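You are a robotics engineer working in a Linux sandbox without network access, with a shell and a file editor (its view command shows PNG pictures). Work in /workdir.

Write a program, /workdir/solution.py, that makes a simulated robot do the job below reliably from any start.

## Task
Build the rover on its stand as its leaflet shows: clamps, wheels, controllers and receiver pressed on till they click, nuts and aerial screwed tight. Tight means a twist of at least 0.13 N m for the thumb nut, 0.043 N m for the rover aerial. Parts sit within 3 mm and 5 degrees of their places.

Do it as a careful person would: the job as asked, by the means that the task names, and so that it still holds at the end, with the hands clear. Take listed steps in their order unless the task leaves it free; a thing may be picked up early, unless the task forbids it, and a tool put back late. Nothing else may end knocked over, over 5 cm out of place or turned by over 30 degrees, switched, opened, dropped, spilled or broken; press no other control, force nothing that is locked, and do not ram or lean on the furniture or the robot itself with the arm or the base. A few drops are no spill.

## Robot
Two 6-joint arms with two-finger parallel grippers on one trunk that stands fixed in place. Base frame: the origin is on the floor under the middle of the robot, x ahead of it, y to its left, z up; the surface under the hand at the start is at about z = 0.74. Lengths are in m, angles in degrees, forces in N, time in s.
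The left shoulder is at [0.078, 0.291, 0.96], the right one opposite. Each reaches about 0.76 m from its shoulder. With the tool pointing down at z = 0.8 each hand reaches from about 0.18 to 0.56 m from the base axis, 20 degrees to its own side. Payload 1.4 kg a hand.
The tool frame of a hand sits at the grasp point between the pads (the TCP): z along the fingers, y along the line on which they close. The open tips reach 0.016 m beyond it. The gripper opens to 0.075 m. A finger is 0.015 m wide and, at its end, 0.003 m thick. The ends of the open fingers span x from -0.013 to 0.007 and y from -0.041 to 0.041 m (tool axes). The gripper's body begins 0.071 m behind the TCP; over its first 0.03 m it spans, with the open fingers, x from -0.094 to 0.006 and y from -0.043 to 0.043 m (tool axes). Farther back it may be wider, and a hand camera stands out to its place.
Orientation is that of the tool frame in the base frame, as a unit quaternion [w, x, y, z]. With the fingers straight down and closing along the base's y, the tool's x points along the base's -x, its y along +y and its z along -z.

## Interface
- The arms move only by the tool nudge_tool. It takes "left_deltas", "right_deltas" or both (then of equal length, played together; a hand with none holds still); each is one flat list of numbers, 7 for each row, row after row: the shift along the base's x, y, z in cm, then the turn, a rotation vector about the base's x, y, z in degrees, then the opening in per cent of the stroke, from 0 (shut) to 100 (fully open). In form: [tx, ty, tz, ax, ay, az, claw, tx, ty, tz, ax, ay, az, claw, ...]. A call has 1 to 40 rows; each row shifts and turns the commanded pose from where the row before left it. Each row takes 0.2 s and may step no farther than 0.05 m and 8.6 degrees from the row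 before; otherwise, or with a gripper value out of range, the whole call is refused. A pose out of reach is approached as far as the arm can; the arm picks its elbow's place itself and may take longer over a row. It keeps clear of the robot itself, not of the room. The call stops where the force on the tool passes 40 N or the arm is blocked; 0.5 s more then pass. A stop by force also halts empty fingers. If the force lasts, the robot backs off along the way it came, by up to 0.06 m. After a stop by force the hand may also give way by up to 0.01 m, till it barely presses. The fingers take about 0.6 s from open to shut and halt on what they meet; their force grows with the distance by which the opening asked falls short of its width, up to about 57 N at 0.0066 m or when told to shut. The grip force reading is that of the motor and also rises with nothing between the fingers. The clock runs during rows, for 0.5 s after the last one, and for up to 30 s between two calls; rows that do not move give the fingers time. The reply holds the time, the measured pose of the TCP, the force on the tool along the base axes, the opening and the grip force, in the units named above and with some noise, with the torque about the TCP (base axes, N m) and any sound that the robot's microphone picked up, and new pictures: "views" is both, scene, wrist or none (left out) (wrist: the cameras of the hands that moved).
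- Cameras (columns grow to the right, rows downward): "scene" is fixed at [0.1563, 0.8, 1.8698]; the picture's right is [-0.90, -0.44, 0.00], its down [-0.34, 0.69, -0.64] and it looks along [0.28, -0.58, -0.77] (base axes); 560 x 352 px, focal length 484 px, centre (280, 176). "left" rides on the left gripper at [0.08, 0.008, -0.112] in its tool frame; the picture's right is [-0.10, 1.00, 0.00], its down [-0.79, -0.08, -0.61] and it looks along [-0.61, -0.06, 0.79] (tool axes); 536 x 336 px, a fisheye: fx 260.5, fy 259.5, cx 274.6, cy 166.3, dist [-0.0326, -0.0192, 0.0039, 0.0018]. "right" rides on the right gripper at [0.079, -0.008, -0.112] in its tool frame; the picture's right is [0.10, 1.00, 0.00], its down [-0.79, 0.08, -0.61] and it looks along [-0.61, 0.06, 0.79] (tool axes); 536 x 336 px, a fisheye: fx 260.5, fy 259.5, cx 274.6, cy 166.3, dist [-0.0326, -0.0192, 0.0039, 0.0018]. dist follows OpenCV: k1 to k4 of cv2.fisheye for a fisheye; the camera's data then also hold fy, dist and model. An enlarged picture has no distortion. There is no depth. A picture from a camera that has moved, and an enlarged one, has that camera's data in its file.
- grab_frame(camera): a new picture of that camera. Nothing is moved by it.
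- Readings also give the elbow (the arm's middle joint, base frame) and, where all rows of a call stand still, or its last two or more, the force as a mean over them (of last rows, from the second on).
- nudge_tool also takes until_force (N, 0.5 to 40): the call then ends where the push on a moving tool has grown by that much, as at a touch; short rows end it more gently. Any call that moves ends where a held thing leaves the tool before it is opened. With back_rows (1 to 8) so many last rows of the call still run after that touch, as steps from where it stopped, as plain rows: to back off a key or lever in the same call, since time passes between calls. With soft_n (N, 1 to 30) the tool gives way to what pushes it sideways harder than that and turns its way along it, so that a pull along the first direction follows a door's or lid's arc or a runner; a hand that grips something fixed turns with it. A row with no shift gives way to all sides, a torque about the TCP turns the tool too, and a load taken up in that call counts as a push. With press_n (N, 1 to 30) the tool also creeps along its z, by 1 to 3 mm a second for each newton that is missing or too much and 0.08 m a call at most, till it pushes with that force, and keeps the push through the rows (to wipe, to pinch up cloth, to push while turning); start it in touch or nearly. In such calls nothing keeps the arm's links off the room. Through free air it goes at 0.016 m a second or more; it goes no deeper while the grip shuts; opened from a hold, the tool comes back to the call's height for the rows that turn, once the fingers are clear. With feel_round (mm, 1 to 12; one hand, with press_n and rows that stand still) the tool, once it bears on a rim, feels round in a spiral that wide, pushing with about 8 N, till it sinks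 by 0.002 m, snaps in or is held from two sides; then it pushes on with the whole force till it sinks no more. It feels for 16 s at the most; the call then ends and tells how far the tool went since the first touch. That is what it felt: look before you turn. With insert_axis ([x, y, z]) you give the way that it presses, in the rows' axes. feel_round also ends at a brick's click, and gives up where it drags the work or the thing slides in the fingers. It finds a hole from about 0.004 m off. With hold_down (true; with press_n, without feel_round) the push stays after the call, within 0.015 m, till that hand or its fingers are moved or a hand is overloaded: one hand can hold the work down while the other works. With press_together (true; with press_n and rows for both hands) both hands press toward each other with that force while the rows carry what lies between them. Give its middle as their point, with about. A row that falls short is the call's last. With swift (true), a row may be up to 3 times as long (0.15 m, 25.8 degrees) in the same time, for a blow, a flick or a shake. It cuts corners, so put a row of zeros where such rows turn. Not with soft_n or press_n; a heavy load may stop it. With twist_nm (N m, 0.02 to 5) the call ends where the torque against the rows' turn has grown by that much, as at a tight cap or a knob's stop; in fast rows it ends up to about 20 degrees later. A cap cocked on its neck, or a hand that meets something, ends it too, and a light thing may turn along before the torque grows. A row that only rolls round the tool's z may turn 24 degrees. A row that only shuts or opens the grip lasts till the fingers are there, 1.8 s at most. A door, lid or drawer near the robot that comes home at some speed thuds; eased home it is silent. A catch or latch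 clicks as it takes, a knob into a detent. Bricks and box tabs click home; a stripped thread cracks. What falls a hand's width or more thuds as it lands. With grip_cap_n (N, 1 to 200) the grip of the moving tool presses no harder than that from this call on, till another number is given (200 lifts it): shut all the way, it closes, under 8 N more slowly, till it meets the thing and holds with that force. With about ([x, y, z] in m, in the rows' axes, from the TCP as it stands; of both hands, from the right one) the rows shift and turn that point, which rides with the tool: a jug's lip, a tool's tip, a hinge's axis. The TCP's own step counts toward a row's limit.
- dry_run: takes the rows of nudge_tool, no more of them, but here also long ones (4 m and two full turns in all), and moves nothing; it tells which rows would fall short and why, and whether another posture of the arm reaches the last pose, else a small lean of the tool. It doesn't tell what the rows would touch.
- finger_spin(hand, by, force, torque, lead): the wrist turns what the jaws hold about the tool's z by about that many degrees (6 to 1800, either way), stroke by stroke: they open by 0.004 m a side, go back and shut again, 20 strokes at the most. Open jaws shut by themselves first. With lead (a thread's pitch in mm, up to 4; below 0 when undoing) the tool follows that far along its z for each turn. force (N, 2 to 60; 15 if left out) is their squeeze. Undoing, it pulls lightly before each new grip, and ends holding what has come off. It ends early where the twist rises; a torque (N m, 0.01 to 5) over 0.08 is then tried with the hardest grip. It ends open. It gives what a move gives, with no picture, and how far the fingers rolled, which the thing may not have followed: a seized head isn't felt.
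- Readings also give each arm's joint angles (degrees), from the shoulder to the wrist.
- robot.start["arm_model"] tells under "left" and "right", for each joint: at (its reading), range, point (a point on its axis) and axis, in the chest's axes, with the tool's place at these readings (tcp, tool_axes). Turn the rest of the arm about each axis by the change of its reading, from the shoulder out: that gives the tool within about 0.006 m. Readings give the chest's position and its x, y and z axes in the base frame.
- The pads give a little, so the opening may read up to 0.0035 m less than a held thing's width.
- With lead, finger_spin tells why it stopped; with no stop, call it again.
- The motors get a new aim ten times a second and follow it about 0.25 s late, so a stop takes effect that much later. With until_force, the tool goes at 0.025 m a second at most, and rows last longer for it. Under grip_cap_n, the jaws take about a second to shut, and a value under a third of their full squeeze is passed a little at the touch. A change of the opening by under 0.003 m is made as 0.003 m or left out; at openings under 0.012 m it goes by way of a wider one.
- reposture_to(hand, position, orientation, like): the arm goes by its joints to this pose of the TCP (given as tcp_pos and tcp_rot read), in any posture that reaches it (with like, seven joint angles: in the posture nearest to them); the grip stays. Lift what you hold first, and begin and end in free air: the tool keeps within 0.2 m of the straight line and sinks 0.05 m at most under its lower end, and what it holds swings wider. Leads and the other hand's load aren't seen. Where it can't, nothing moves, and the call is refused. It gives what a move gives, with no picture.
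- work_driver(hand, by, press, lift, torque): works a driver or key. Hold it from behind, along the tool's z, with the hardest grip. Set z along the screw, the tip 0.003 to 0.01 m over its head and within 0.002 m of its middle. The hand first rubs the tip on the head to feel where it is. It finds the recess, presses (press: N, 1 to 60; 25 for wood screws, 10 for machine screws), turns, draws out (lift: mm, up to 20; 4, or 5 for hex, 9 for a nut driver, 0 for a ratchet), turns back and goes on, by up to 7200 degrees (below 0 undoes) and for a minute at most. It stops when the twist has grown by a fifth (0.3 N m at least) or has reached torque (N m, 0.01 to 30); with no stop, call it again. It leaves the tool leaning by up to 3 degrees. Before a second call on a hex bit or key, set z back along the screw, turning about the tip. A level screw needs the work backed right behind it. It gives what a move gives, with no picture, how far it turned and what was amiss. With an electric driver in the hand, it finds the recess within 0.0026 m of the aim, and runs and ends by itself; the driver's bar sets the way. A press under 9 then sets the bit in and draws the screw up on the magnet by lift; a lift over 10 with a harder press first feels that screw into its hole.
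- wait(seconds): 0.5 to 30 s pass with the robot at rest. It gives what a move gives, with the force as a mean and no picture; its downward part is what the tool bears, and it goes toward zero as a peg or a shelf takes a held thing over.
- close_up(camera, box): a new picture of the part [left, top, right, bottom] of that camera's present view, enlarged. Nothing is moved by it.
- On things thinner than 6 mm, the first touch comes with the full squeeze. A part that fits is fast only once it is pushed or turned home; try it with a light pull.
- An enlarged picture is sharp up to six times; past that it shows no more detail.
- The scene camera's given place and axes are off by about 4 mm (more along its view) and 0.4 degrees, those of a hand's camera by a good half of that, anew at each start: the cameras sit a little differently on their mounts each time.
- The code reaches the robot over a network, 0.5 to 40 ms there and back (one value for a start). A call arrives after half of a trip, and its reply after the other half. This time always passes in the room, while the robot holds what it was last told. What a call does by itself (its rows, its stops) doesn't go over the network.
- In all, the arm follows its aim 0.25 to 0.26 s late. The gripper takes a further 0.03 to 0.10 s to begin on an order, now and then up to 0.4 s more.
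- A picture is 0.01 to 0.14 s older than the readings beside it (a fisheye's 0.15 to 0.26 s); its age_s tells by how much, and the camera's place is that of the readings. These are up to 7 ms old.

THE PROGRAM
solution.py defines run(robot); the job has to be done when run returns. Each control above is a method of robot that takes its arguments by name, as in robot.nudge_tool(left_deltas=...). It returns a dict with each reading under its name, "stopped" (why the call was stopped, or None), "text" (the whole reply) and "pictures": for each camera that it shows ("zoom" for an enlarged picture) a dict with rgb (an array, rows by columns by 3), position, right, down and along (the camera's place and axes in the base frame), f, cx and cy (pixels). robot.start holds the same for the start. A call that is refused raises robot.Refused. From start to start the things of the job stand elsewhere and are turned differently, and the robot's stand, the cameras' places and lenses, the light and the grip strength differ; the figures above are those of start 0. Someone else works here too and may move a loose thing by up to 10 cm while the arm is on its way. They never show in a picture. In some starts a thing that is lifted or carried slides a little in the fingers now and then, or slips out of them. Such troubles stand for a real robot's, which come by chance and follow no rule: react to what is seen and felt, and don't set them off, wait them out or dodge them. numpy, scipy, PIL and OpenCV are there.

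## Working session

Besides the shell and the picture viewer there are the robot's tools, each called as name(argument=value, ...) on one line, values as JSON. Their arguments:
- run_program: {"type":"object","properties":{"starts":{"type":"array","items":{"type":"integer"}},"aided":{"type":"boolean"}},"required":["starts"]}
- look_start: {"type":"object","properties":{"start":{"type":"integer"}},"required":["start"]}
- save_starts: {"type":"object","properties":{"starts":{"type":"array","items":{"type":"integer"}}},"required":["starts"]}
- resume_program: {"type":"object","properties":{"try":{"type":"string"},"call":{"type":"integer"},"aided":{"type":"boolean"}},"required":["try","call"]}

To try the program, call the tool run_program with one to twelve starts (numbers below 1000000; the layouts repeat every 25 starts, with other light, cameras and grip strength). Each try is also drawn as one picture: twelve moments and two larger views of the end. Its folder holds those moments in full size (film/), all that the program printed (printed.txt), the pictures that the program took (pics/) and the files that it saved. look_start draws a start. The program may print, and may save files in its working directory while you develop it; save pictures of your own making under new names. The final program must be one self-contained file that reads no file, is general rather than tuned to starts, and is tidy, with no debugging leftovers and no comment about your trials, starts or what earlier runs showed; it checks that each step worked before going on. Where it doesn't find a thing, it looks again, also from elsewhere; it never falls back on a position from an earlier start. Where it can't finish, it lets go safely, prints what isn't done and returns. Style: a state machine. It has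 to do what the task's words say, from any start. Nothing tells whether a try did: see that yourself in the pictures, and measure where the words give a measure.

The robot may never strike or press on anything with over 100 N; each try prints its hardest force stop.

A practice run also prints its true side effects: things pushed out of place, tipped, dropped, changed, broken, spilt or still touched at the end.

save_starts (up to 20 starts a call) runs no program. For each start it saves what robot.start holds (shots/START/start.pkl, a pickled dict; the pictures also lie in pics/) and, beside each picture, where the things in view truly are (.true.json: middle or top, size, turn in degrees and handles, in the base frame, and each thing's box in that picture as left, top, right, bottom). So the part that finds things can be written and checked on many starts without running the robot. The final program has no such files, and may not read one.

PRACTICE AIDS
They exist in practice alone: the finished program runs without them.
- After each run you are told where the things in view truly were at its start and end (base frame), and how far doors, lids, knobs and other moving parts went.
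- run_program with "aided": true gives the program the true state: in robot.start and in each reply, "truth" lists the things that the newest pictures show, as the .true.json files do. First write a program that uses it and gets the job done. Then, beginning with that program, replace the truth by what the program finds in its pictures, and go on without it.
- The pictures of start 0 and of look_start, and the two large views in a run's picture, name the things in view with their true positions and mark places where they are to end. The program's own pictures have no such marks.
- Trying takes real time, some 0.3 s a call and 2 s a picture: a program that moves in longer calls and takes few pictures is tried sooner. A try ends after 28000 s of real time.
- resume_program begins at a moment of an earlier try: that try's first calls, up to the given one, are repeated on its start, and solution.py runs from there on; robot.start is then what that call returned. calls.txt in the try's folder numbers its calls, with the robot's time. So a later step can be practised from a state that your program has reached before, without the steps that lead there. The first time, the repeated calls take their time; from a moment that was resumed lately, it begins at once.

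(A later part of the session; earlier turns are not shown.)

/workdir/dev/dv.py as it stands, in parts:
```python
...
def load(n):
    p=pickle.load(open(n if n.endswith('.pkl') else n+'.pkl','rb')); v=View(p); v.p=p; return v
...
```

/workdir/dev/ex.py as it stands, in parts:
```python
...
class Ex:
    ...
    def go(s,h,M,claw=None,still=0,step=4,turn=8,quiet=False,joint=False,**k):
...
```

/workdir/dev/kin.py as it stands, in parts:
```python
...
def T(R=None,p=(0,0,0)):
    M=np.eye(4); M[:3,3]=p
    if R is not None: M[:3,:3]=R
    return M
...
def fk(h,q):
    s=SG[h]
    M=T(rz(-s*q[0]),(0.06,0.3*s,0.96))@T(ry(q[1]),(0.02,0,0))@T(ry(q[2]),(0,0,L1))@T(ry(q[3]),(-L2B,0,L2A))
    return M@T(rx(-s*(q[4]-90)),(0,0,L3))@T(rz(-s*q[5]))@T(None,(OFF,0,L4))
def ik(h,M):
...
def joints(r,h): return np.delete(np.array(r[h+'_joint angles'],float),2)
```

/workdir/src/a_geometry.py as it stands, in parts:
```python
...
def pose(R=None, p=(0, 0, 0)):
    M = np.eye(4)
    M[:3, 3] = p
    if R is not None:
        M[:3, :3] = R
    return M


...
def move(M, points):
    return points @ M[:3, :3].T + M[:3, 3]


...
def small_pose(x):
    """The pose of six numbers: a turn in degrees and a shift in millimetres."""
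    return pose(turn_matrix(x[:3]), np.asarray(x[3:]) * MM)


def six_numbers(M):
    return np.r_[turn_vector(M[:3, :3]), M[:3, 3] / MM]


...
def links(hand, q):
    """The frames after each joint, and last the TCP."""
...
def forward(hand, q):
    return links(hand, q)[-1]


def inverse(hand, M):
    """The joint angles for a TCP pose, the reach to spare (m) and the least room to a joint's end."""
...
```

View /tmp/a.png

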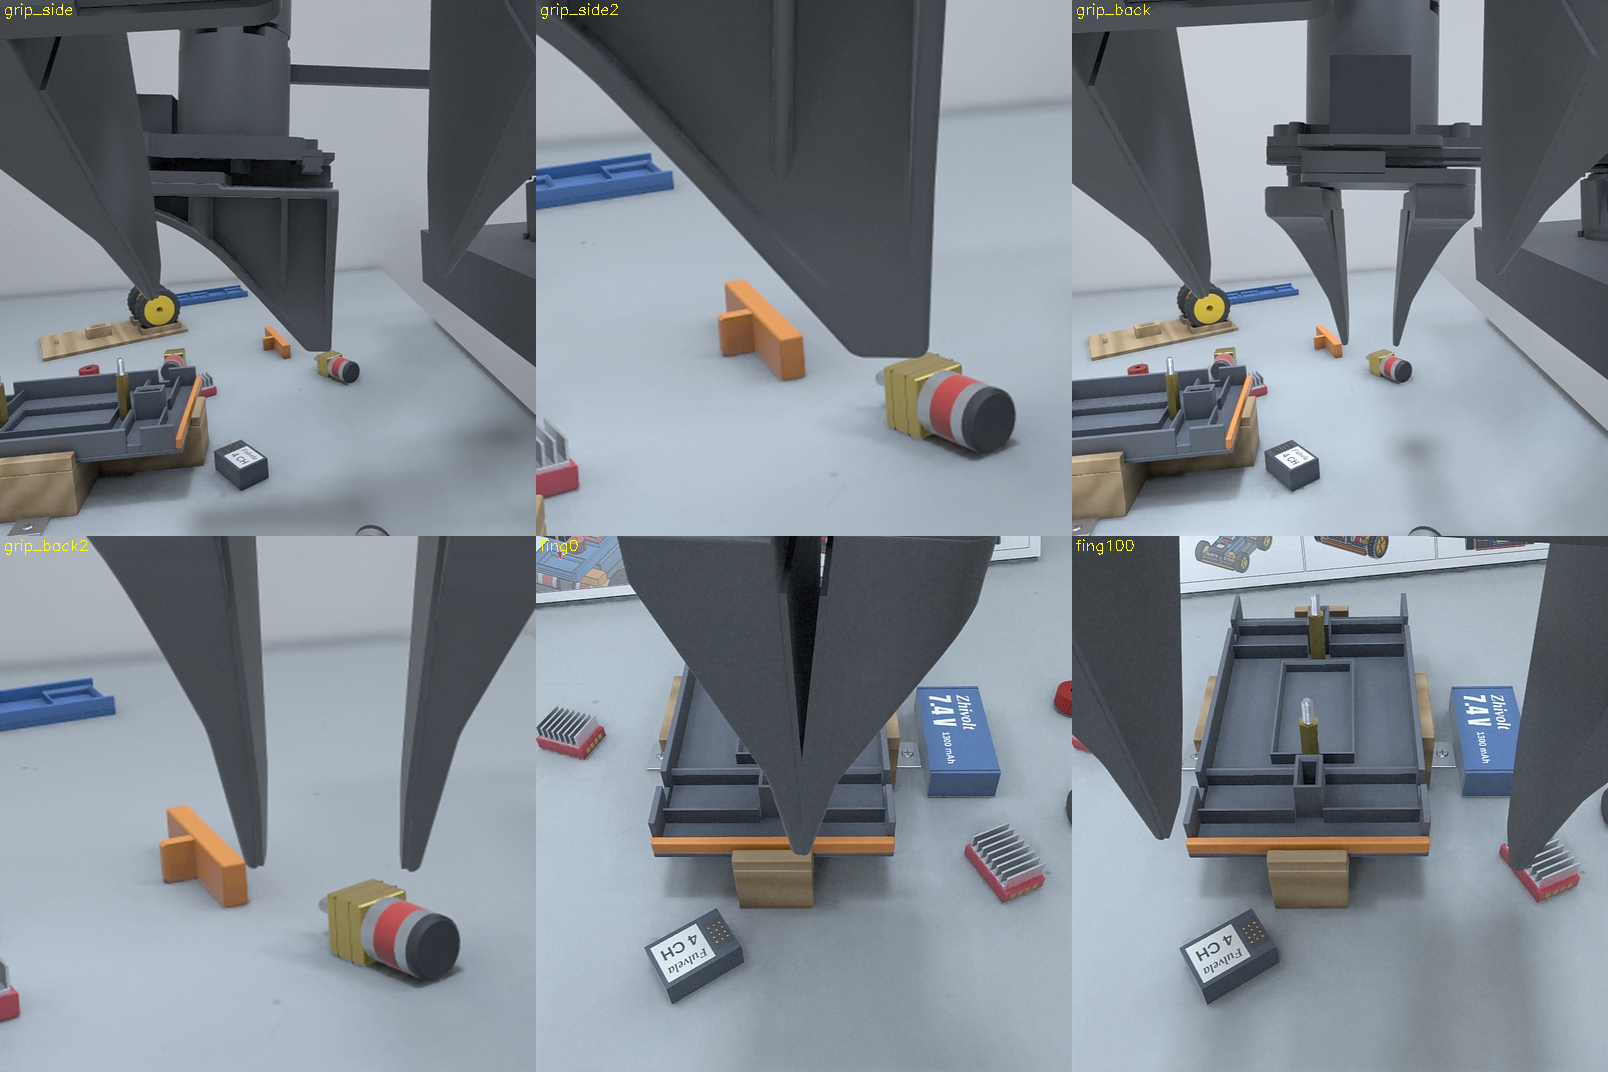

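View /tmp/b.png

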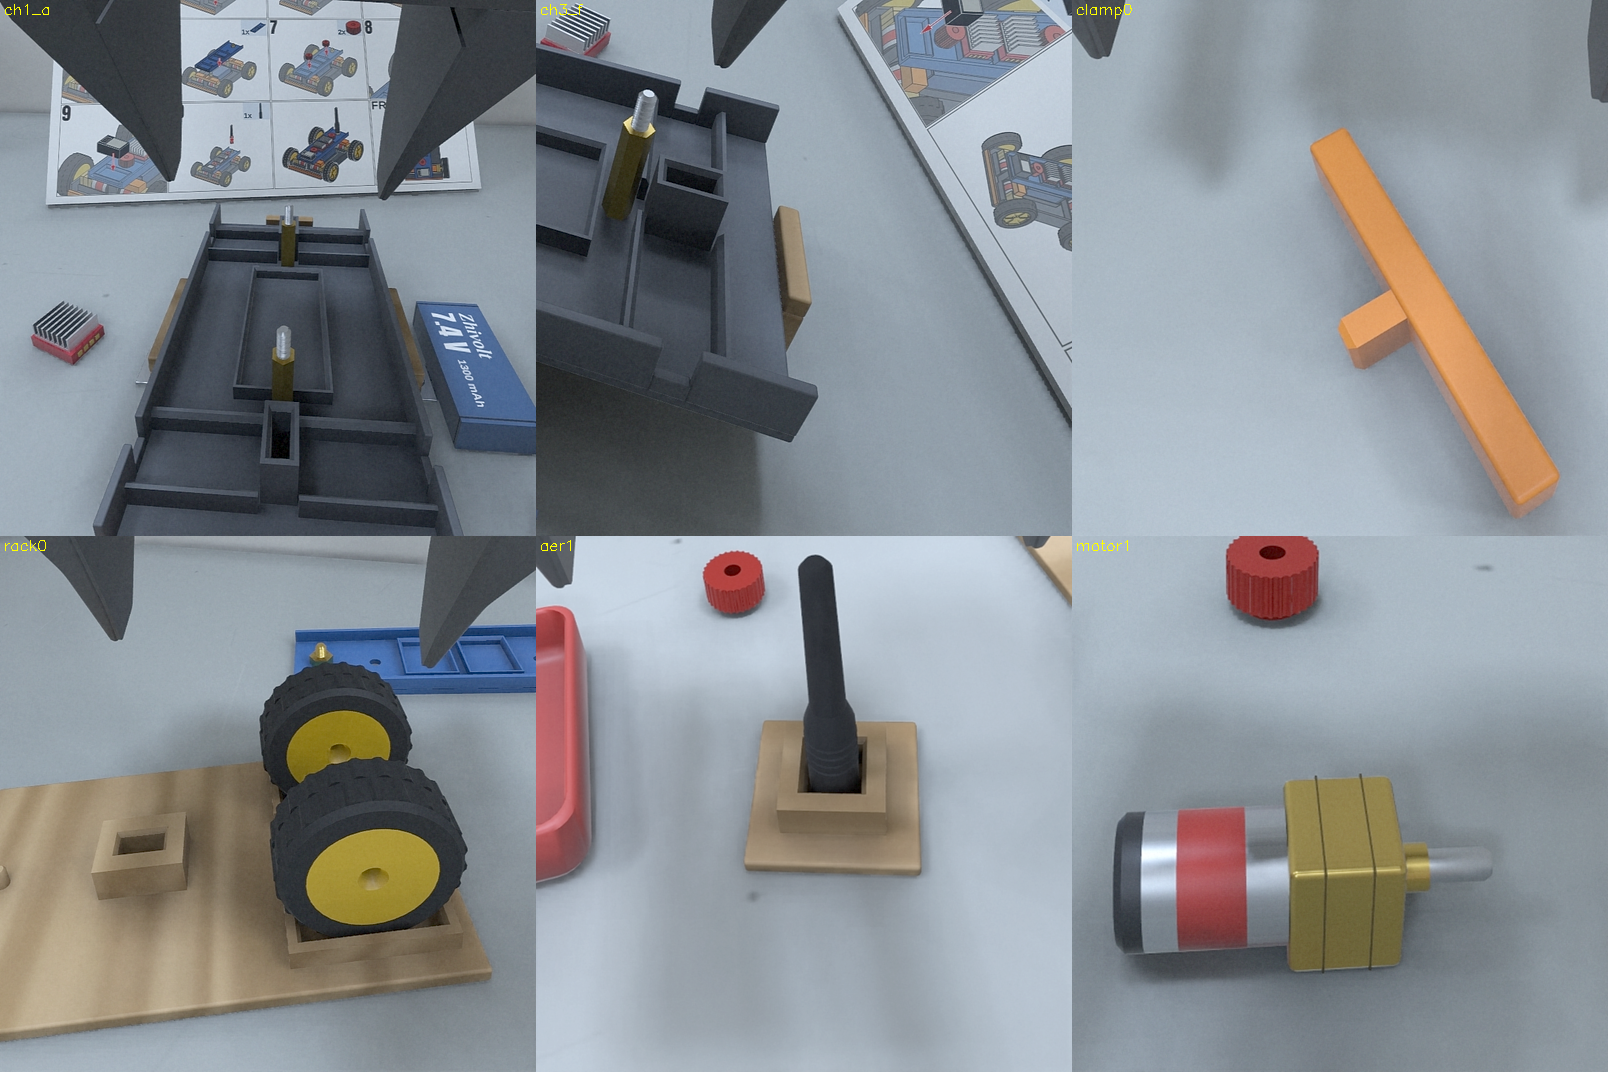

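```bash
cd /workdir/dev; cat > cal2.py <<'E'
from dv import *
from scipy.optimize import least_squares
out=pickle.load(open('cal1.pkl','rb'))
def torques(h,q):
    L=links(h,q); masses=[(L[1],(0,0,.13),1.0),(L[2],(-.05,0,.12),1.0),(L[3],(0,0,.04),.45),(L[4],(0,0,.02),.4),(L[5],(0,0,.07),.7)]
    axes=[(L[0],2,-SIDE[h]),(L[1],1,1),(L[2],1,1),(L[3],1,1),(L[4],0,-SIDE[h]),(L[5],2,-SIDE[h])]
    t=np.zeros(6)
    for j,(F,a,s) in enumerate(axes):
        for k,(B,c,m) in enumerate(masses):
            if k+1>=j: t[j]+=s*F[:3,a]@np.cross(move(B,np.array(c))-F[:3,3],[0,0,-9.81*m])
    return t
for mode in (0,1):
  for run,(C,data) in out.items():
    hands=sorted({d['hand'] for d in data})
    D=[d for d in data if d['found']>0.62]
    def res(x,show=False):
        Cx=C@small_pose([0,0,x[0],x[1],x[2],x[3]]); r=[x[:4]/[.5,6,6,1]]
        for i,h in enumerate(hands):
            p=x[4+18*i:22+18*i]; r+=[p[:6]/3,p[6:12]/[.3,.3,.3,2,2,2],p[12:]/(np.array([1,.3,.3,1,2,2]) if mode else 1e-4)]
            for d in D:
                if d['hand']!=h: continue
                q=inverse(h,d['read'])[0]
                cam=forward(h,q+p[:6]+p[12:]*torques(h,q))@inv(d['read'])@d['cam']@small_pose(p[6:12])
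                H=cam@d['fit']; e=six_numbers(inv(Cx)@H)
                tool=forward(h,q+p[:6]+p[12:]*torques(h,q)); e[3:]=(move(H@inv(Cx),tool[:3,3])-tool[:3,3])*1000
                if show: print('   ',h[0],q.round(0),e)
                r.append(e/[.15,.15,.15,.7,.7,.7])
        return np.concatenate(r)
    s=least_squares(res,np.zeros(4+18*len(hands)),loss='soft_l1',x_scale=1)
    print(run,mode,len(D),'cost %.1f'%s.cost,s.x[:4])
    for i,h in enumerate(hands): print(' ',h,s.x[4+18*i:10+18*i],s.x[10+18*i:16+18*i],s.x[16+18*i:22+18*i])
    if mode==0: res(s.x,True)
E
python3 cal2.py
```

```text
007_start1 0 16 cost 25.4 [-0.41 -2.85 -3.05  0.12]
  left [-0.06 -1.54  3.28 -2.2  -1.21 -2.13] [ 0.08 -0.1  -0.07  0.18 -1.79 -2.37] [-0. -0.  0. -0.  0. -0.]
  right [-0.62 -0.57  0.94  0.61 -0.62  4.31] [ 0.01 -0.02 -0.    0.39 -0.85 -6.31] [ 0. -0. -0.  0.  0.  0.]
    l [ 36.  56.  54.  33.  99. -52.] [ 0.05 -0.02 -0.06  0.08 -0.19 -0.08]
    l [ 32.  53.  62.  33. 105. 113.] [-0.03  0.03  0.08 -0.01  0.09  0.12]
    r [ 31.  54.  53.  42. 107.  26.] [-0.02 -0.01 -0.17  0.67 -1.18 -0.11]
    r [28. 71. 20. 72. 99. 26.] [ 0.05  0.13 -0.03  0.14 -0.78 -0.07]
    r [ 31.  48.  70.  25.  96. -56.] [-0.3  -0.02  0.08 -0.05  0.16  0.96]
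    r [ 27.  45.  76.  26. 102. 108.] [ 0.11  0.01 -0.18  0.7  -0.46  0.24]
    r [ 23.  66.  28.  68.  65. -53.] [0.09 0.   0.15 0.13 0.93 0.12]
    r [ 31.  55.  52.  42. 107.  26.] [ 0.09 -0.16  0.07 -0.35  0.92  0.21]
    r [ 32.  55.  51.  42. 107.  27.] [-0.02  0.01  0.06 -0.3   0.6  -0.44]
    r [ 31.  55.  53.  41. 107.  27.] [ 0.01 -0.02 -0.14  0.35 -1.73 -0.06]
    r [ 31.  54.  55.  41. 107.  26.] [-0.01  0.01 -0.1   0.35 -1.16 -0.11]
    r [ 31.  54.  53.  41. 107.  26.] [-0.02  0.03  0.1  -0.63  0.92 -0.07]
    r [ 31.  54.  55.  40. 107.  26.] [-0.04 -0.    0.04 -0.77  0.78 -0.35]
    r [ 31.  54.  53.  41. 107.  26.] [ 0.    0.02  0.03 -0.44  0.19 -0.26]
    r [ 31.  57.  48.  44. 107.  26.] [ 0.    0.   -0.14  0.61 -1.59  0.01]
    r [ 31.  55.  53.  42. 107.  26.] [-0.04 -0.04  0.07 -0.59  0.61  0.25]
007_start2 0 12 cost 22.4 [-0.37 19.85 -2.31  0.14]
  left [ 2.16 -1.05  1.43 -3.58  3.21 -1.88] [-0.07  0.03  0.11 -1.19 -0.35 -1.09] [-0. -0.  0. -0. -0. -0.]
  right [-1.18 -0.04  0.26 -1.45 -0.87 -3.98] [ 0.06  0.16  0.02  1.07  0.48 -1.01] [-0.  0.  0.  0.  0.  0.]
    l [ 41.  66.  36.  42. 103. -48.] [ 0.02  0.04  0.01  0.13 -0.12  0.05]
    r [ 21.  48.  68.  30.  79. -15.] [ 0.05 -0.1   0.03  0.32  0.08  0.02]
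    r [ 26.  40.  86.  18.  94. -60.] [-0.2  -0.01 -0.09  0.5  -0.52  0.46]
    r [ 22.  37.  89.  19.  99. 103.] [ 0.11  0.1  -0.08  0.14 -0.59 -0.29]
    r [ 18.  52.  54.  58.  64. -58.] [ 0.09  0.06  0.23 -0.15  0.49 -0.38]
    r [ 27.  44.  73.  32. 105.  22.] [ 0.01 -0.01  0.11 -0.28  1.16  0.16]
    r [ 27.  44.  73.  32. 105.  23.] [-0.08 -0.66 -0.18 -0.34 -1.09  0.15]
    r [ 26.  43.  74.  31. 105.  22.] [ 0.03  0.03 -0.09  0.25 -0.98 -0.01]
    r [ 27.  44.  74.  30. 105.  22.] [ 0.01  0.04  0.05 -0.42  1.12 -0.18]
    r [ 27.  43.  73.  31. 105.  22.] [ 0.02  0.01  0.07 -0.36  0.85  0.1 ]
    r [ 27.  45.  70.  32. 105.  22.] [-0.04  0.08 -0.14  0.52 -1.22 -0.21]
    r [ 27.  44.  73.  31. 105.  22.] [ 0.01 -0.03  0.05 -0.15  0.75  0.21]
007_start6 0 11 cost 12.4 [ 0.26 -2.62 -8.14 -0.14]
  right [ 0.32 -0.31  0.87  1.57  0.95  6.12] [-0.06  0.06  0.02  1.07  0.61 -0.33] [-0. -0.  0.  0.  0.  0.]
    r [ 19.  27.  99.  20. 101.  16.] [-0.07  0.01  0.01 -0.04 -0.07 -0.32]
    r [16. 34. 88. 39. 95. 15.] [ 0.01  0.04 -0.05  0.28 -0.86  0.04]
    r [ 22.  34.  90.  30. 115.  41.] [ 0.    0.07  0.14 -0.5   0.78  0.15]
    r [ 19.  25. 109.   9.  89. -66.] [ 0.01 -0.11 -0.06  0.45 -0.45  0.36]
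    r [ 13.  25. 110.  10.  94.  96.] [ 0.15 -0.02 -0.09  0.12 -0.61 -0.15]
    r [ 10.  37.  81.  51.  62. -68.] [ 0.02  0.13 -0.01 -0.25  0.5   0.16]
    r [ 19.  28.  99.  20. 101.  16.] [-0.02 -0.05  0.04 -0.23  0.51 -0.04]
    r [ 20.  28.  99.  20. 101.  16.] [ 0.01 -0.01 -0.11  0.38 -1.19 -0.19]
    r [ 19.  28. 100.  20. 101.  16.] [-0.02 -0.05  0.14 -0.22  1.26 -0.04]
    r [ 19.  29.  97.  21. 101.  16.] [ 0.01  0.01 -0.05  0.07 -0.82 -0.19]
    r [ 19.  28.  99.  20. 101.  16.] [-0.04 -0.05  0.12 -0.1   0.96  0.16]
007_start1 1 16 cost 24.2 [-0.25 -3.12 -3.02  0.03]
  left [-0.01 -0.66  2.62 -2.11 -1.08 -1.96] [ 0.09 -0.1  -0.07  0.18 -1.94 -2.19] [ 0.   -0.08  0.13 -0.12  0.16  0.  ]
  right [-0.64 -0.3   1.19  0.72 -0.64  4.18] [-0.06 -0.02 -0.01  0.49 -1.25 -5.97] [-0.   -0.03 -0.01 -0.17  0.75  0.  ]
007_start2 1 12 cost 21.3 [-0.29 19.15 -2.24  0.17]
  left [ 2.22 -0.5   1.54 -3.64  3.29 -1.78] [-0.06  0.03  0.11 -1.09 -0.33 -0.95] [-0.   -0.07  0.08 -0.24 -0.1   0.  ]
  right [-1.16 -0.53 -0.28 -1.4  -0.89 -4.02] [-0.03  0.14  0.    1.15  0.08 -0.48] [ 0.    0.02  0.14 -0.03  0.78  0.  ]
007_start6 1 11 cost 11.5 [ 0.26 -1.6  -7.23 -0.09]
  right [ 0.41 -0.26  0.94  1.54  0.99  6.2 ] [-0.06  0.06  0.02  1.07  0.21  0.06] [ 0.    0.01 -0.08  0.36 -0.06  0.  ]
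```

```bash
cd /workdir
cat > solution.py <<'E'
import sys; sys.path.insert(0,'/workdir/dev')
from ex import *
def run(robot):
    e=Ex(robot); h='right'; log=[]
    def rec(tag,r): log.append((tag,r['t'],e.cmd[h].copy(),pose(r,h),joints(r,h),r[h+'_wrist_force'],r[h+'_torque'],r['stopped']))
    def path(qs,tag,**k):
        rows=[]
        for q in qs: rows+=e.rows(h,fk(h,q),4.9,8.5)
        rec(tag,robot.nudge_tool(**{h+'_deltas':rows},**k))
    M=T(tool(15,35),(0.58,-0.15,0.88)); rec('go',e.go(h,M,joint=True,quiet=True)); q0=ik(h,M)[0]
    for i in range(4): rec('wait',robot.wait(seconds=0.5 if i<2 else 3))
    q=q0.copy()
    for s,n in ((1,10),(-1,16),(1,10)):
        for i in range(n): q=q+s*0.12; path([q],'step')
    rec('wait',robot.wait(seconds=3))
    rng=np.random.default_rng(0)
    for amp in ((1,.75,.55,.4,.25,.12),(2,1.4,1,.6,.3),(.8,.8,-.6,-.6,.4,.4,-.2,-.2)):
        for i in range(4):
            path([q0+rng.normal(0,1.5,6)],'off')
            sg=[(-1)**k for k in range(len(amp))] if min(amp)>0 else [1]*len(amp)
            path([q0+a*s for a,s in zip(amp,sg)]+[q0],'dither')
    for i in range(8):
        M2=T(None,rng.normal(0,.012,3))@M; path([ik(h,M2)[0]],'jump'); rec('wait',robot.wait(seconds=0.5))
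    pickle.dump(log,open('log.pkl','wb'))
    print(robot.wait(seconds=0.5)['text'])
E
```

```text
(no output)
```

run_program(starts=[1,7])

```text
start 1: the program ran to its end; ended at 91 s after 83 calls; force stops 0; side effects: none; picture: runs/008_start1/film.png
truly, at the start (base frame, m): gear motor middle [0.467, 0.073, 0.75], turned 119.0 degrees; gear motor middle [0.53, -0.193, 0.75], turned 94.0 degrees; gear motor middle [0.583, 0.169, 0.75], turned 126.0 degrees; gear motor middle [0.686, -0.209, 0.75], turned 80.0 degrees; rover battery middle [0.449, -0.057, 0.749], turned 16.0 degrees; rover deck middle [0.64, -0.509, 0.747], turned 143.0 degrees; rover wheel middle [0.54, 0.243, 0.772], turned 113.0 degrees; rover wheel middle [0.53, -0.311, 0.772], turned 115.0 degrees; rover wheel middle [0.54, 0.295, 0.772], turned 113.0 degrees; rover wheel middle [0.538, -0.362, 0.772], turned 115.0 degrees; motor clamp middle [0.743, 0.216, 0.748], turned -43.0 degrees; thumb nut middle [0.425, 0.236, 0.746], turned 87.0 degrees; motor clamp middle [0.436, -0.195, 0.748], turned -36.0 degrees; thumb nut middle [0.611, -0.23, 0.746], turned 81.0 degrees; motor controller middle [0.53, -0.122, 0.748], turned 26.0 degrees; motor controller middle [0.353, -0.164, 0.748], turned 24.0 degrees
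truly, at the end (base frame, m): gear motor middle [0.467, 0.073, 0.75], turned 119.0 degrees; gear motor middle [0.53, -0.193, 0.75], turned 94.0 degrees; gear motor middle [0.583, 0.169, 0.75], turned 126.0 degrees; gear motor middle [0.686, -0.209, 0.75], turned 80.0 degrees; rover battery middle [0.449, -0.057, 0.749], turned 16.0 degrees; rover deck middle [0.64, -0.509, 0.747], turned 143.0 degrees; rover wheel middle [0.54, 0.243, 0.772], turned 113.0 degrees; rover wheel middle [0.53, -0.311, 0.772], turned 115.0 degrees; rover wheel middle [0.54, 0.295, 0.772], turned 113.0 degrees; rover wheel middle [0.538, -0.362, 0.772], turned 115.0 degrees; motor clamp middle [0.743, 0.216, 0.748], turned -43.0 degrees; thumb nut middle [0.425, 0.236, 0.746], turned 87.0 degrees; motor clamp middle [0.436, -0.195, 0.748], turned -36.0 degrees; thumb nut middle [0.611, -0.23, 0.746], turned 81.0 degrees; motor controller middle [0.53, -0.122, 0.748], turned 26.0 degrees; motor controller middle [0.353, -0.164, 0.748], turned 24.0 degrees
t: 91.1
left_tcp_pos: [0.3452, 0.2552, 0.985]
left_tcp_rot: [-0.002, -0.001, 1.0, -0.003]
left_wrist_force: [0.9, 0.1, 0.8]
left_mean force: [-0.18, 0.12, -0.12]
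left_torque: [0.01, 0.0, 0.03]
left_grip_width: 0.0751
left_finger_force: 0.1
left_joint angles: [7.6, 13.3, 0.0, 88.5, 78.3, 89.7, 7.7]
left_elbow: [0.14, 0.289, 1.217]
right_tcp_pos: [0.5742, -0.144, 0.892]
right_tcp_rot: [0.301, -0.122, 0.945, 0.038]
right_wrist_force: [1.4, 0.5, -0.3]
right_mean force: [1.88, 0.58, 0.24]
right_torque: [0.01, -0.04, -0.04]
right_grip_width: 0.0751
right_finger_force: 0.0
right_joint angles: [17.2, 39.3, 0.0, 76.0, 29.4, 91.5, 1.9]
right_elbow: [0.2389, -0.245, 1.1641]
chest position: [-0.0, 0.0, 0.9601]
chest axes: [[1.0, 0.0, 0.0], [0.0, 1.0, 0.0], [0.0, 0.0, 1.0]]

start 7: the program ran to its end; ended at 92 s after 83 calls; force stops 0; side effects: none; picture: runs/008_start7/film.png
truly, at the start (base frame, m): gear motor middle [0.308, -0.025, 0.75], turned 72.0 degrees; gear motor middle [0.292, -0.3, 0.75], turned 124.0 degrees; gear motor middle [0.427, -0.009, 0.75], turned 112.0 degrees; gear motor middle [0.454, -0.349, 0.75], turned 92.0 degrees; rover battery middle [0.503, -0.269, 0.749], turned 90.0 degrees; rover deck middle [0.481, -0.652, 0.747], turned -74.0 degrees; rover wheel middle [0.478, 0.083, 0.772], turned 117.0 degrees; rover wheel middle [0.498, -0.493, 0.772], turned 130.0 degrees; rover wheel middle [0.475, 0.135, 0.772], turned 117.0 degrees; rover wheel middle [0.52, -0.54, 0.772], turned 130.0 degrees; motor clamp middle [0.658, 0.218, 0.748], turned -39.0 degrees; thumb nut middle [0.548, 0.264, 0.746], turned 97.0 degrees; motor clamp middle [0.351, -0.39, 0.748], turned -75.0 degrees; thumb nut middle [0.54, -0.345, 0.746], turned -42.0 degrees; motor controller middle [0.422, -0.281, 0.748], turned -155.0 degrees; motor controller middle [0.514, -0.051, 0.748], turned 70.0 degrees
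truly, at the end (base frame, m): gear motor middle [0.308, -0.025, 0.75], turned 72.0 degrees; gear motor middle [0.292, -0.3, 0.75], turned 124.0 degrees; gear motor middle [0.427, -0.009, 0.75], turned 112.0 degrees; gear motor middle [0.454, -0.349, 0.75], turned 92.0 degrees; rover battery middle [0.503, -0.269, 0.749], turned 90.0 degrees; rover deck middle [0.481, -0.652, 0.747], turned -74.0 degrees; rover wheel middle [0.478, 0.083, 0.772], turned 117.0 degrees; rover wheel middle [0.498, -0.493, 0.772], turned 130.0 degrees; rover wheel middle [0.475, 0.135, 0.772], turned 117.0 degrees; rover wheel middle [0.52, -0.54, 0.772], turned 130.0 degrees; motor clamp middle [0.658, 0.218, 0.748], turned -39.0 degrees; thumb nut middle [0.548, 0.264, 0.746], turned 97.0 degrees; motor clamp middle [0.351, -0.39, 0.748], turned -75.0 degrees; thumb nut middle [0.54, -0.345, 0.746], turned -42.0 degrees; motor controller middle [0.422, -0.281, 0.748], turned -155.0 degrees; motor controller middle [0.514, -0.051, 0.748], turned 70.0 degrees
t: 92.3
left_tcp_pos: [0.3044, 0.3893, 0.9817]
left_tcp_rot: [-0.002, 0.0, 1.0, 0.006]
left_wrist_force: [0.7, 0.3, 1.1]
left_mean force: [0.11, 0.17, -0.15]
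left_torque: [0.01, 0.04, -0.01]
left_grip_width: 0.075
left_finger_force: 0.0
left_joint angles: [-16.8, 6.4, 0.0, 97.5, 76.1, 90.7, -16.8]
left_elbow: [0.1069, 0.314, 1.2218]
right_tcp_pos: [0.5724, -0.145, 0.8908]
right_tcp_rot: [0.3, -0.124, 0.945, 0.039]
right_wrist_force: [1.3, -0.1, -0.1]
right_mean force: [1.01, 0.38, -0.29]
right_torque: [0.02, -0.03, 0.0]
right_grip_width: 0.075
right_finger_force: 0.1
right_joint angles: [17.1, 39.0, 0.0, 76.8, 29.0, 91.3, 1.8]
right_elbow: [0.2379, -0.2448, 1.1649]
chest position: [0.0001, 0.0, 0.9601]
chest axes: [[1.0, 0.0, 0.0], [0.0, 1.0, 0.0], [0.0, 0.0, 1.0]]
```

```bash
cd /workdir/dev; cat > fr.py <<'E'
from ex import *
import sys
for run in sys.argv[1:]:
  log=pickle.load(open(f'../runs/{run}/log.pkl','rb')); h='right'
  for tag,t,C,P,q,F,Tq,st in log:
    if tag=='off': continue
    qc=ik(h,C)[0]; qm=ik(h,P)[0]
    print(tag[:4],'%.1f'%t,'%.2f'%(qc[0]-ik(h,log[0][2])[0][0]),qm-qc,(P[:3,3]-C[:3,3])*1000,F)
E
python3 fr.py 008_start1
```

```text
go 2.8 0.00 [ 0.17 -0.28  0.12  0.04 -0.02 -0.01] [-0.8  1.5  1.7] [9.4, 2.5, -0.2]
wait 3.9 0.00 [ 0.02 -0.19  0.16  0.02 -0.12 -0.13] [-0.7  0.3  0.7] [0.5, 0.3, 0.0]
wait 4.9 0.00 [ 0.03 -0.21  0.2  -0.   -0.12 -0.12] [-0.8  0.3  0.7] [1.0, 0.4, 1.3]
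wait 8.4 0.00 [ 0.03 -0.21  0.22 -0.02 -0.12 -0.12] [-0.8  0.3  0.6] [1.0, 0.0, 1.6]
wait 11.9 0.00 [ 0.03 -0.22  0.27 -0.06 -0.12 -0.12] [-0.9  0.3  0.5] [1.3, 0.4, 0.3]
step 12.6 0.12 [ 0.04 -0.28  0.15  0.14 -0.1  -0.14] [-0.99  0.3   1.42] [-2.9, -0.6, 0.4]
step 13.3 0.24 [ 0.02 -0.2  -0.33  0.43  0.01  0.14] [0.14 0.31 3.04] [-3.7, -1.7, -0.1]
step 14.0 0.36 [-0.13 -0.31 -0.1   0.07 -0.24  0.05] [ 0.77 -0.28  3.24] [-2.1, -1.9, 0.9]
step 14.8 0.48 [-0.1  -0.37  0.22 -0.19 -0.25 -0.06] [ 0.31 -0.16  2.34] [-0.3, -1.3, 0.0]
step 15.5 0.60 [-0.15 -0.34  0.08 -0.19 -0.37 -0.1 ] [ 0.96 -0.13  2.92] [1.0, 0.1, 0.1]
step 16.2 0.72 [-0.15 -0.35  0.01  0.17 -0.32 -0.23] [ 0.01 -0.69  2.8 ] [-1.1, -0.3, -0.4]
step 16.9 0.84 [-0.01 -0.39  0.18 -0.19 -0.11  0.17] [0.37 0.46 2.77] [-0.8, -0.4, 1.0]
step 17.6 0.96 [-0.13 -0.44  0.08 -0.29 -0.28 -0.05] [1.55 0.01 3.93] [2.7, 0.3, 0.3]
step 18.3 1.08 [-0.09 -0.26 -0.09 -0.02 -0.18 -0.04] [ 1.03 -0.03  2.87] [1.9, 0.3, 0.4]
step 19.0 1.20 [-0.24  0.06 -0.29  0.35 -0.36 -0.25] [ 0.41 -1.36  0.61] [-3.7, -1.3, -1.1]
step 19.7 1.08 [-0.18  0.21  0.02 -0.01 -0.2  -0.1 ] [-0.07 -1.23 -2.03] [-5.1, -2.2, -1.5]
step 20.4 0.96 [-0.13  0.22 -0.12  0.14 -0.14  0.08] [-0.05 -0.79 -1.47] [7.7, 2.5, -0.9]
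step 21.2 0.84 [-0.07  0.29  0.07  0.1  -0.04  0.13] [-1.03 -0.74 -3.13] [1.9, -0.2, -0.8]
step 22.0 0.72 [ 0.15  0.51 -0.66  0.85  0.15  0.33] [-1.19  0.91 -2.1 ] [7.4, 3.3, -0.9]
step 22.7 0.60 [-0.01  0.64 -0.65  0.85  0.19  0.3 ] [-0.94 -0.73 -3.28] [-1.7, -0.9, -1.2]
step 23.4 0.48 [-0.01  0.55 -0.4   0.5  -0.11  0.04] [-0.89  0.04 -3.46] [-7.6, -1.7, -1.2]
step 24.1 0.36 [-0.05  0.3   0.11  0.14  0.01  0.09] [-1.33 -0.88 -3.56] [-9.4, -1.6, -1.0]
step 24.8 0.24 [-0.03  0.28 -0.42  0.41  0.08  0.22] [ 0.14 -0.29 -0.76] [7.9, 3.1, 0.1]
step 25.5 0.12 [ 0.15  0.36 -0.02  0.19  0.22  0.26] [-1.39  0.6  -3.48] [0.4, 0.7, 0.5]
step 26.4 -0.00 [0.06 0.08 0.24 0.06 0.1  0.35] [-1.6  0.1 -2.3] [9.3, 3.4, -0.2]
step 27.3 -0.12 [ 0.1   0.22 -0.21  0.46 -0.12  0.12] [-1.41  1.01 -1.53] [8.7, 3.8, -0.1]
step 28.0 -0.24 [ 0.26  0.34 -0.1   0.48  0.22  0.08] [-2.3   1.33 -3.37] [-1.6, -0.3, -2.6]
step 28.7 -0.36 [0.03 0.31 0.1  0.3  0.04 0.18] [-2.09 -0.25 -4.03] [-1.1, 0.0, -0.4]
step 29.4 -0.48 [0.13 0.13 0.07 0.17 0.23 0.22] [-1.27  0.38 -1.89] [4.0, 1.4, -0.4]
step 30.1 -0.60 [ 0.22  0.28 -0.11  0.54  0.34  0.32] [-2.24  0.82 -2.96] [-0.8, -0.9, -1.0]
step 30.8 -0.72 [0.1  0.21 0.09 0.03 0.22 0.36] [-0.9   0.37 -2.53] [-5.1, -1.2, -1.0]
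step 31.5 -0.60 [ 0.18  0.15 -0.16  0.1   0.1   0.08] [-0.24  1.52 -0.56] [-0.4, -0.7, -0.1]
step 32.3 -0.48 [-0.06  0.15 -0.62  0.67 -0.15 -0.1 ] [ 0.23 -0.12  1.21] [-2.2, -0.2, -0.9]
step 33.0 -0.36 [-0.09 -0.09  0.27 -0.23 -0.27 -0.25] [-0.19 -0.35 -0.43] [3.6, 1.1, 0.6]
step 33.7 -0.24 [-0.05 -0.14  0.14  0.11 -0.06 -0.04] [-0.8  -0.57  0.23] [3.6, 0.7, 1.2]
step 34.5 -0.12 [-0.23 -0.19  0.16  0.04 -0.1  -0.11] [-0.11 -2.09  0.67] [-11.0, -3.3, -1.1]
step 35.2 -0.00 [-0.12 -0.38  0.09 -0.21 -0.22 -0.14] [ 1.  -0.3  3.3] [0.1, 0.3, 0.2]
step 35.9 0.12 [ 0.02 -0.24 -0.03  0.18  0.04 -0.09] [-0.19 -0.1   2.02] [7.0, 1.0, 0.4]
step 36.6 0.24 [-0.11 -0.22 -0.16  0.17 -0.07 -0.07] [ 0.64 -0.69  2.64] [-0.9, -0.5, 1.0]
step 37.4 0.36 [-0.14 -0.35 -0.05 -0.05 -0.19 -0.22] [ 1.17 -0.58  3.54] [-0.4, -0.9, 0.6]
step 38.1 0.48 [-0.08 -0.01 -0.59  0.66 -0.14 -0.3 ] [ 0.51 -0.46  2.54] [-2.8, -1.1, -0.2]
wait 41.6 0.48 [-0.08  0.   -0.64  0.69 -0.14 -0.3 ] [ 0.61 -0.46  2.64] [-1.9, -1.4, -0.4]
dith 44.2 -0.00 [-0.11 -0.11 -0.19  0.16 -0.12 -0.03] [ 0.6 -0.6  1.8] [5.1, 1.3, 1.7]
dith 46.8 -0.00 [-0.1  -0.02  0.32 -0.17  0.    0.08] [-0.6 -1.1 -1.5] [1.0, 0.8, 0.3]
dith 49.6 -0.00 [-0.03 -0.39  0.12 -0.06  0.07 -0.  ] [ 0.3 -0.4  2.9] [-2.8, -1.5, -0.1]
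dith 52.3 -0.00 [0.   0.07 0.42 0.03 0.09 0.06] [-2.1 -0.8 -3.2] [-0.4, 0.3, 0.6]
dith 55.3 -0.00 [ 0.02  0.36 -0.7   0.46 -0.1   0.  ] [0.9 0.8 0.1] [-4.0, -1.7, -0.7]
dith 58.3 -0.00 [ 0.08  0.12 -0.45  0.34 -0.02  0.15] [0.4 1.1 1. ] [0.2, 0.7, 0.7]
dith 61.2 -0.00 [ 0.05 -0.11  0.05  0.29 -0.07  0.14] [-1.4  0.4  0.2] [0.1, -0.2, -1.1]
dith 64.1 -0.00 [ 0.15  0.27 -0.5   0.36  0.18  0.39] [ 0.3  1.3 -0.1] [10.0, 2.9, 0.9]
dith 67.1 -0.00 [ 0.15  0.25 -0.25  0.03  0.16  0.28] [ 0.4  1.3 -0.8] [1.7, 0.5, 0.2]
dith 70.2 -0.00 [ 0.02  0.23 -0.46  0.11 -0.11 -0.14] [1.3 0.8 0.5] [10.3, 2.5, 0.3]
dith 73.3 -0.00 [ 0.08  0.42 -0.7   0.31  0.12 -0.15] [ 1.5  0.7 -0.1] [-1.1, -0.9, 0.1]
dith 76.3 -0.00 [ 0.07  0.21 -0.48  0.3   0.12  0.22] [0.7 0.7 0.5] [-6.0, -2.0, 0.6]
jump 77.0 -1.22 [ 0.24 -0.43 -0.06 -0.09  0.28  0.3 ] [0.55 1.91 4.54] [-10.3, -2.5, -2.1]
wait 78.0 -1.22 [ 0.15 -0.5   0.01 -0.1   0.26  0.34] [0.55 1.11 4.74] [-2.0, 0.1, -0.1]
jump 78.7 -0.39 [-0.02  0.78 -0.69  0.43  0.08  0.04] [ 0.85 -0.16 -3.42] [7.7, 2.1, -0.2]
wait 79.7 -0.39 [-0.02  0.86 -0.78  0.54  0.07  0.04] [ 0.75 -0.16 -3.82] [3.5, 0.8, 0.0]
jump 80.5 2.68 [ 0.13 -0.38  0.06 -0.18 -0.06  0.05] [0.41 1.67 3.44] [-11.9, -3.4, -1.1]
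wait 81.5 2.68 [ 0.07 -0.37 -0.01 -0.14 -0.2   0.04] [0.61 1.57 3.74] [-2.8, -0.7, 0.3]
jump 82.2 -0.27 [ 0.08  0.86 -0.73  0.54  0.27  0.22] [ 0.2   0.23 -4.31] [8.3, 3.2, -0.4]
wait 83.2 -0.27 [ 0.07  0.93 -0.76  0.61  0.28  0.33] [-0.    0.13 -4.81] [3.5, 1.0, 0.1]
jump 83.9 1.41 [ 0.15  0.58 -0.42  0.09  0.09  0.19] [ 0.53  1.54 -2.77] [-6.6, -2.4, -1.7]
wait 84.9 1.41 [ 0.12  0.56 -0.44  0.11 -0.07  0.09] [ 0.53  1.64 -2.57] [-0.9, -0.2, -0.5]
jump 85.6 -1.51 [ 0.29 -0.47  0.31 -0.32  0.29  0.35] [-0.23  2.26  3.03] [-11.1, -2.0, -1.6]
wait 86.6 -1.51 [ 0.3  -0.45  0.33 -0.46  0.46  0.43] [0.27 2.06 2.93] [-3.1, -1.2, -0.7]
jump 87.4 2.26 [ 0.07  0.96 -0.57  0.33 -0.1  -0.04] [-0.25  0.91 -5.91] [7.5, 1.8, 0.4]
wait 88.4 2.26 [ 0.07  0.94 -0.44  0.2  -0.21 -0.01] [-0.45  1.21 -6.31] [4.2, 1.3, -0.2]
jump 89.1 0.64 [ 0.24  0.61 -0.88 -0.05  0.26  0.32] [3.03 2.7  0.02] [7.5, 2.9, 0.0]
wait 90.1 0.64 [ 0.31  0.66 -0.89 -0.08  0.45  0.46] [ 3.03  3.   -0.38] [1.6, 0.4, 0.6]
```

```bash
cd /workdir; cat > solution.py <<'E'
import sys; sys.path.insert(0,'/workdir/dev')
from ex import *
def run(robot):
    e=Ex(robot); h='right'; log=[]
    def rec(tag,r): log.append((tag,r['t'],e.cmd[h].copy(),pose(r,h),joints(r,h),r[h+'_wrist_force'],r[h+'_torque'],r['stopped'],r['text']))
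    def mv(tag,d,n=1,still=0,**k):
        e.cmd[h]=T(None,np.array(d)/1000)@e.cmd[h]
        rec(tag,robot.nudge_tool(right_deltas=[*(float(x) for x in np.array(d)/10/n),0,0,0,e.claw[h]]*n+[0,0,0,0,0,0,e.claw[h]]*still,**k))
    M=T(tool(15,35),(0.58,-0.15,0.88)); rec('go',e.go(h,M,joint=True,quiet=True,claw=0,still=4))
    for i in range(5): mv('zero',(0,0,0))
    for i in range(8): mv('dz',(0,0,-.5),1,3)
    for i in range(6): mv('dx',(.5,0,0),1,3)
    for i in range(6): mv('dy',(0,.5,0),1,3)
    for n in (1,4,12):
        for i in range(4):
            mv('up',(0,0,15),1,0); mv('dn%d'%n,(0,0,-15),n,3)
    M=T(tool(-10,25),(0.42,-0.42,0.80)); rec('go',e.go(h,M,joint=True,quiet=True,still=3))
    mv('touch',(0,0,-70),14,0,until_force=4); e.cmd[h]=log[-1][3].copy()
    for i in range(10): mv('push',(0,0,-3),1,3)
    for i in range(5): mv('side',(0,3,0),1,3)
    for i in range(5): mv('fore',(3,0,0),1,3)
    mv('up',(0,0,45),2,3)
    for p in (5,15,30):
        mv('press%d'%p,(0,0,0),15,0,press_n=p,insert_axis=[0,0,-1]); mv('zero',(0,0,0),3); mv('up',(0,0,15),2,3)
    mv('feel',(0,0,0),10,0,press_n=12,insert_axis=[0,0,-1],feel_round=3); mv('zero',(0,0,0),3); mv('up',(0,0,15),2,3)
    pickle.dump(log,open('log.pkl','wb'))
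E
cat > dev/fr.py <<'E'
from ex import *
import sys,re
for run in sys.argv[1:]:
  log=pickle.load(open(f'../runs/{run}/log.pkl','rb')); h='right'
  for tag,t,C,P,q,F,Tq,st,text in log:
    if tag=='up' and t<60: continue
    m=re.search(r'right_mean force: (.*)',text)
    extra=[l for l in text.split('\n') if l and not re.match('(left|right|chest|t:)',l)]
    print(tag,'%.1f'%t,P[:3,3]*1000,(P[:3,3]-C[:3,3])*1000,F,m.group(1) if m else '',st or '',*extra)
E
```

```text
(no output)
```

run_program(starts=[1])

```text
start 1: the program ran to its end; ended at 138 s after 85 calls; force stops 0; side effects: none; picture: runs/009_start1/film.png
truly, at the start (base frame, m): gear motor middle [0.467, 0.073, 0.75], turned 119.0 degrees; gear motor middle [0.53, -0.193, 0.75], turned 94.0 degrees; gear motor middle [0.583, 0.169, 0.75], turned 126.0 degrees; gear motor middle [0.686, -0.209, 0.75], turned 80.0 degrees; rover battery middle [0.449, -0.057, 0.749], turned 16.0 degrees; rover deck middle [0.64, -0.509, 0.747], turned 143.0 degrees; rover wheel middle [0.54, 0.243, 0.772], turned 113.0 degrees; rover wheel middle [0.53, -0.311, 0.772], turned 115.0 degrees; rover wheel middle [0.54, 0.295, 0.772], turned 113.0 degrees; rover wheel middle [0.538, -0.362, 0.772], turned 115.0 degrees; motor clamp middle [0.743, 0.216, 0.748], turned -43.0 degrees; thumb nut middle [0.425, 0.236, 0.746], turned 87.0 degrees; motor clamp middle [0.436, -0.195, 0.748], turned -36.0 degrees; thumb nut middle [0.611, -0.23, 0.746], turned 81.0 degrees; motor controller middle [0.53, -0.122, 0.748], turned 26.0 degrees; motor controller middle [0.353, -0.164, 0.748], turned 24.0 degrees
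truly, at the end (base frame, m): gear motor middle [0.467, 0.073, 0.75], turned 119.0 degrees; gear motor middle [0.53, -0.193, 0.75], turned 94.0 degrees; gear motor middle [0.583, 0.169, 0.75], turned 126.0 degrees; gear motor middle [0.686, -0.209, 0.75], turned 80.0 degrees; rover battery middle [0.449, -0.057, 0.749], turned 16.0 degrees; rover deck middle [0.64, -0.509, 0.747], turned 143.0 degrees; rover wheel middle [0.54, 0.243, 0.772], turned 113.0 degrees; rover wheel middle [0.53, -0.311, 0.772], turned 115.0 degrees; rover wheel middle [0.54, 0.295, 0.772], turned 113.0 degrees; rover wheel middle [0.538, -0.362, 0.772], turned 115.0 degrees; motor clamp middle [0.743, 0.216, 0.748], turned -43.0 degrees; thumb nut middle [0.425, 0.236, 0.746], turned 87.0 degrees; motor clamp middle [0.436, -0.195, 0.748], turned -36.0 degrees; thumb nut middle [0.611, -0.23, 0.746], turned 81.0 degrees; motor controller middle [0.53, -0.122, 0.748], turned 26.0 degrees; motor controller middle [0.353, -0.164, 0.748], turned 24.0 degrees
```

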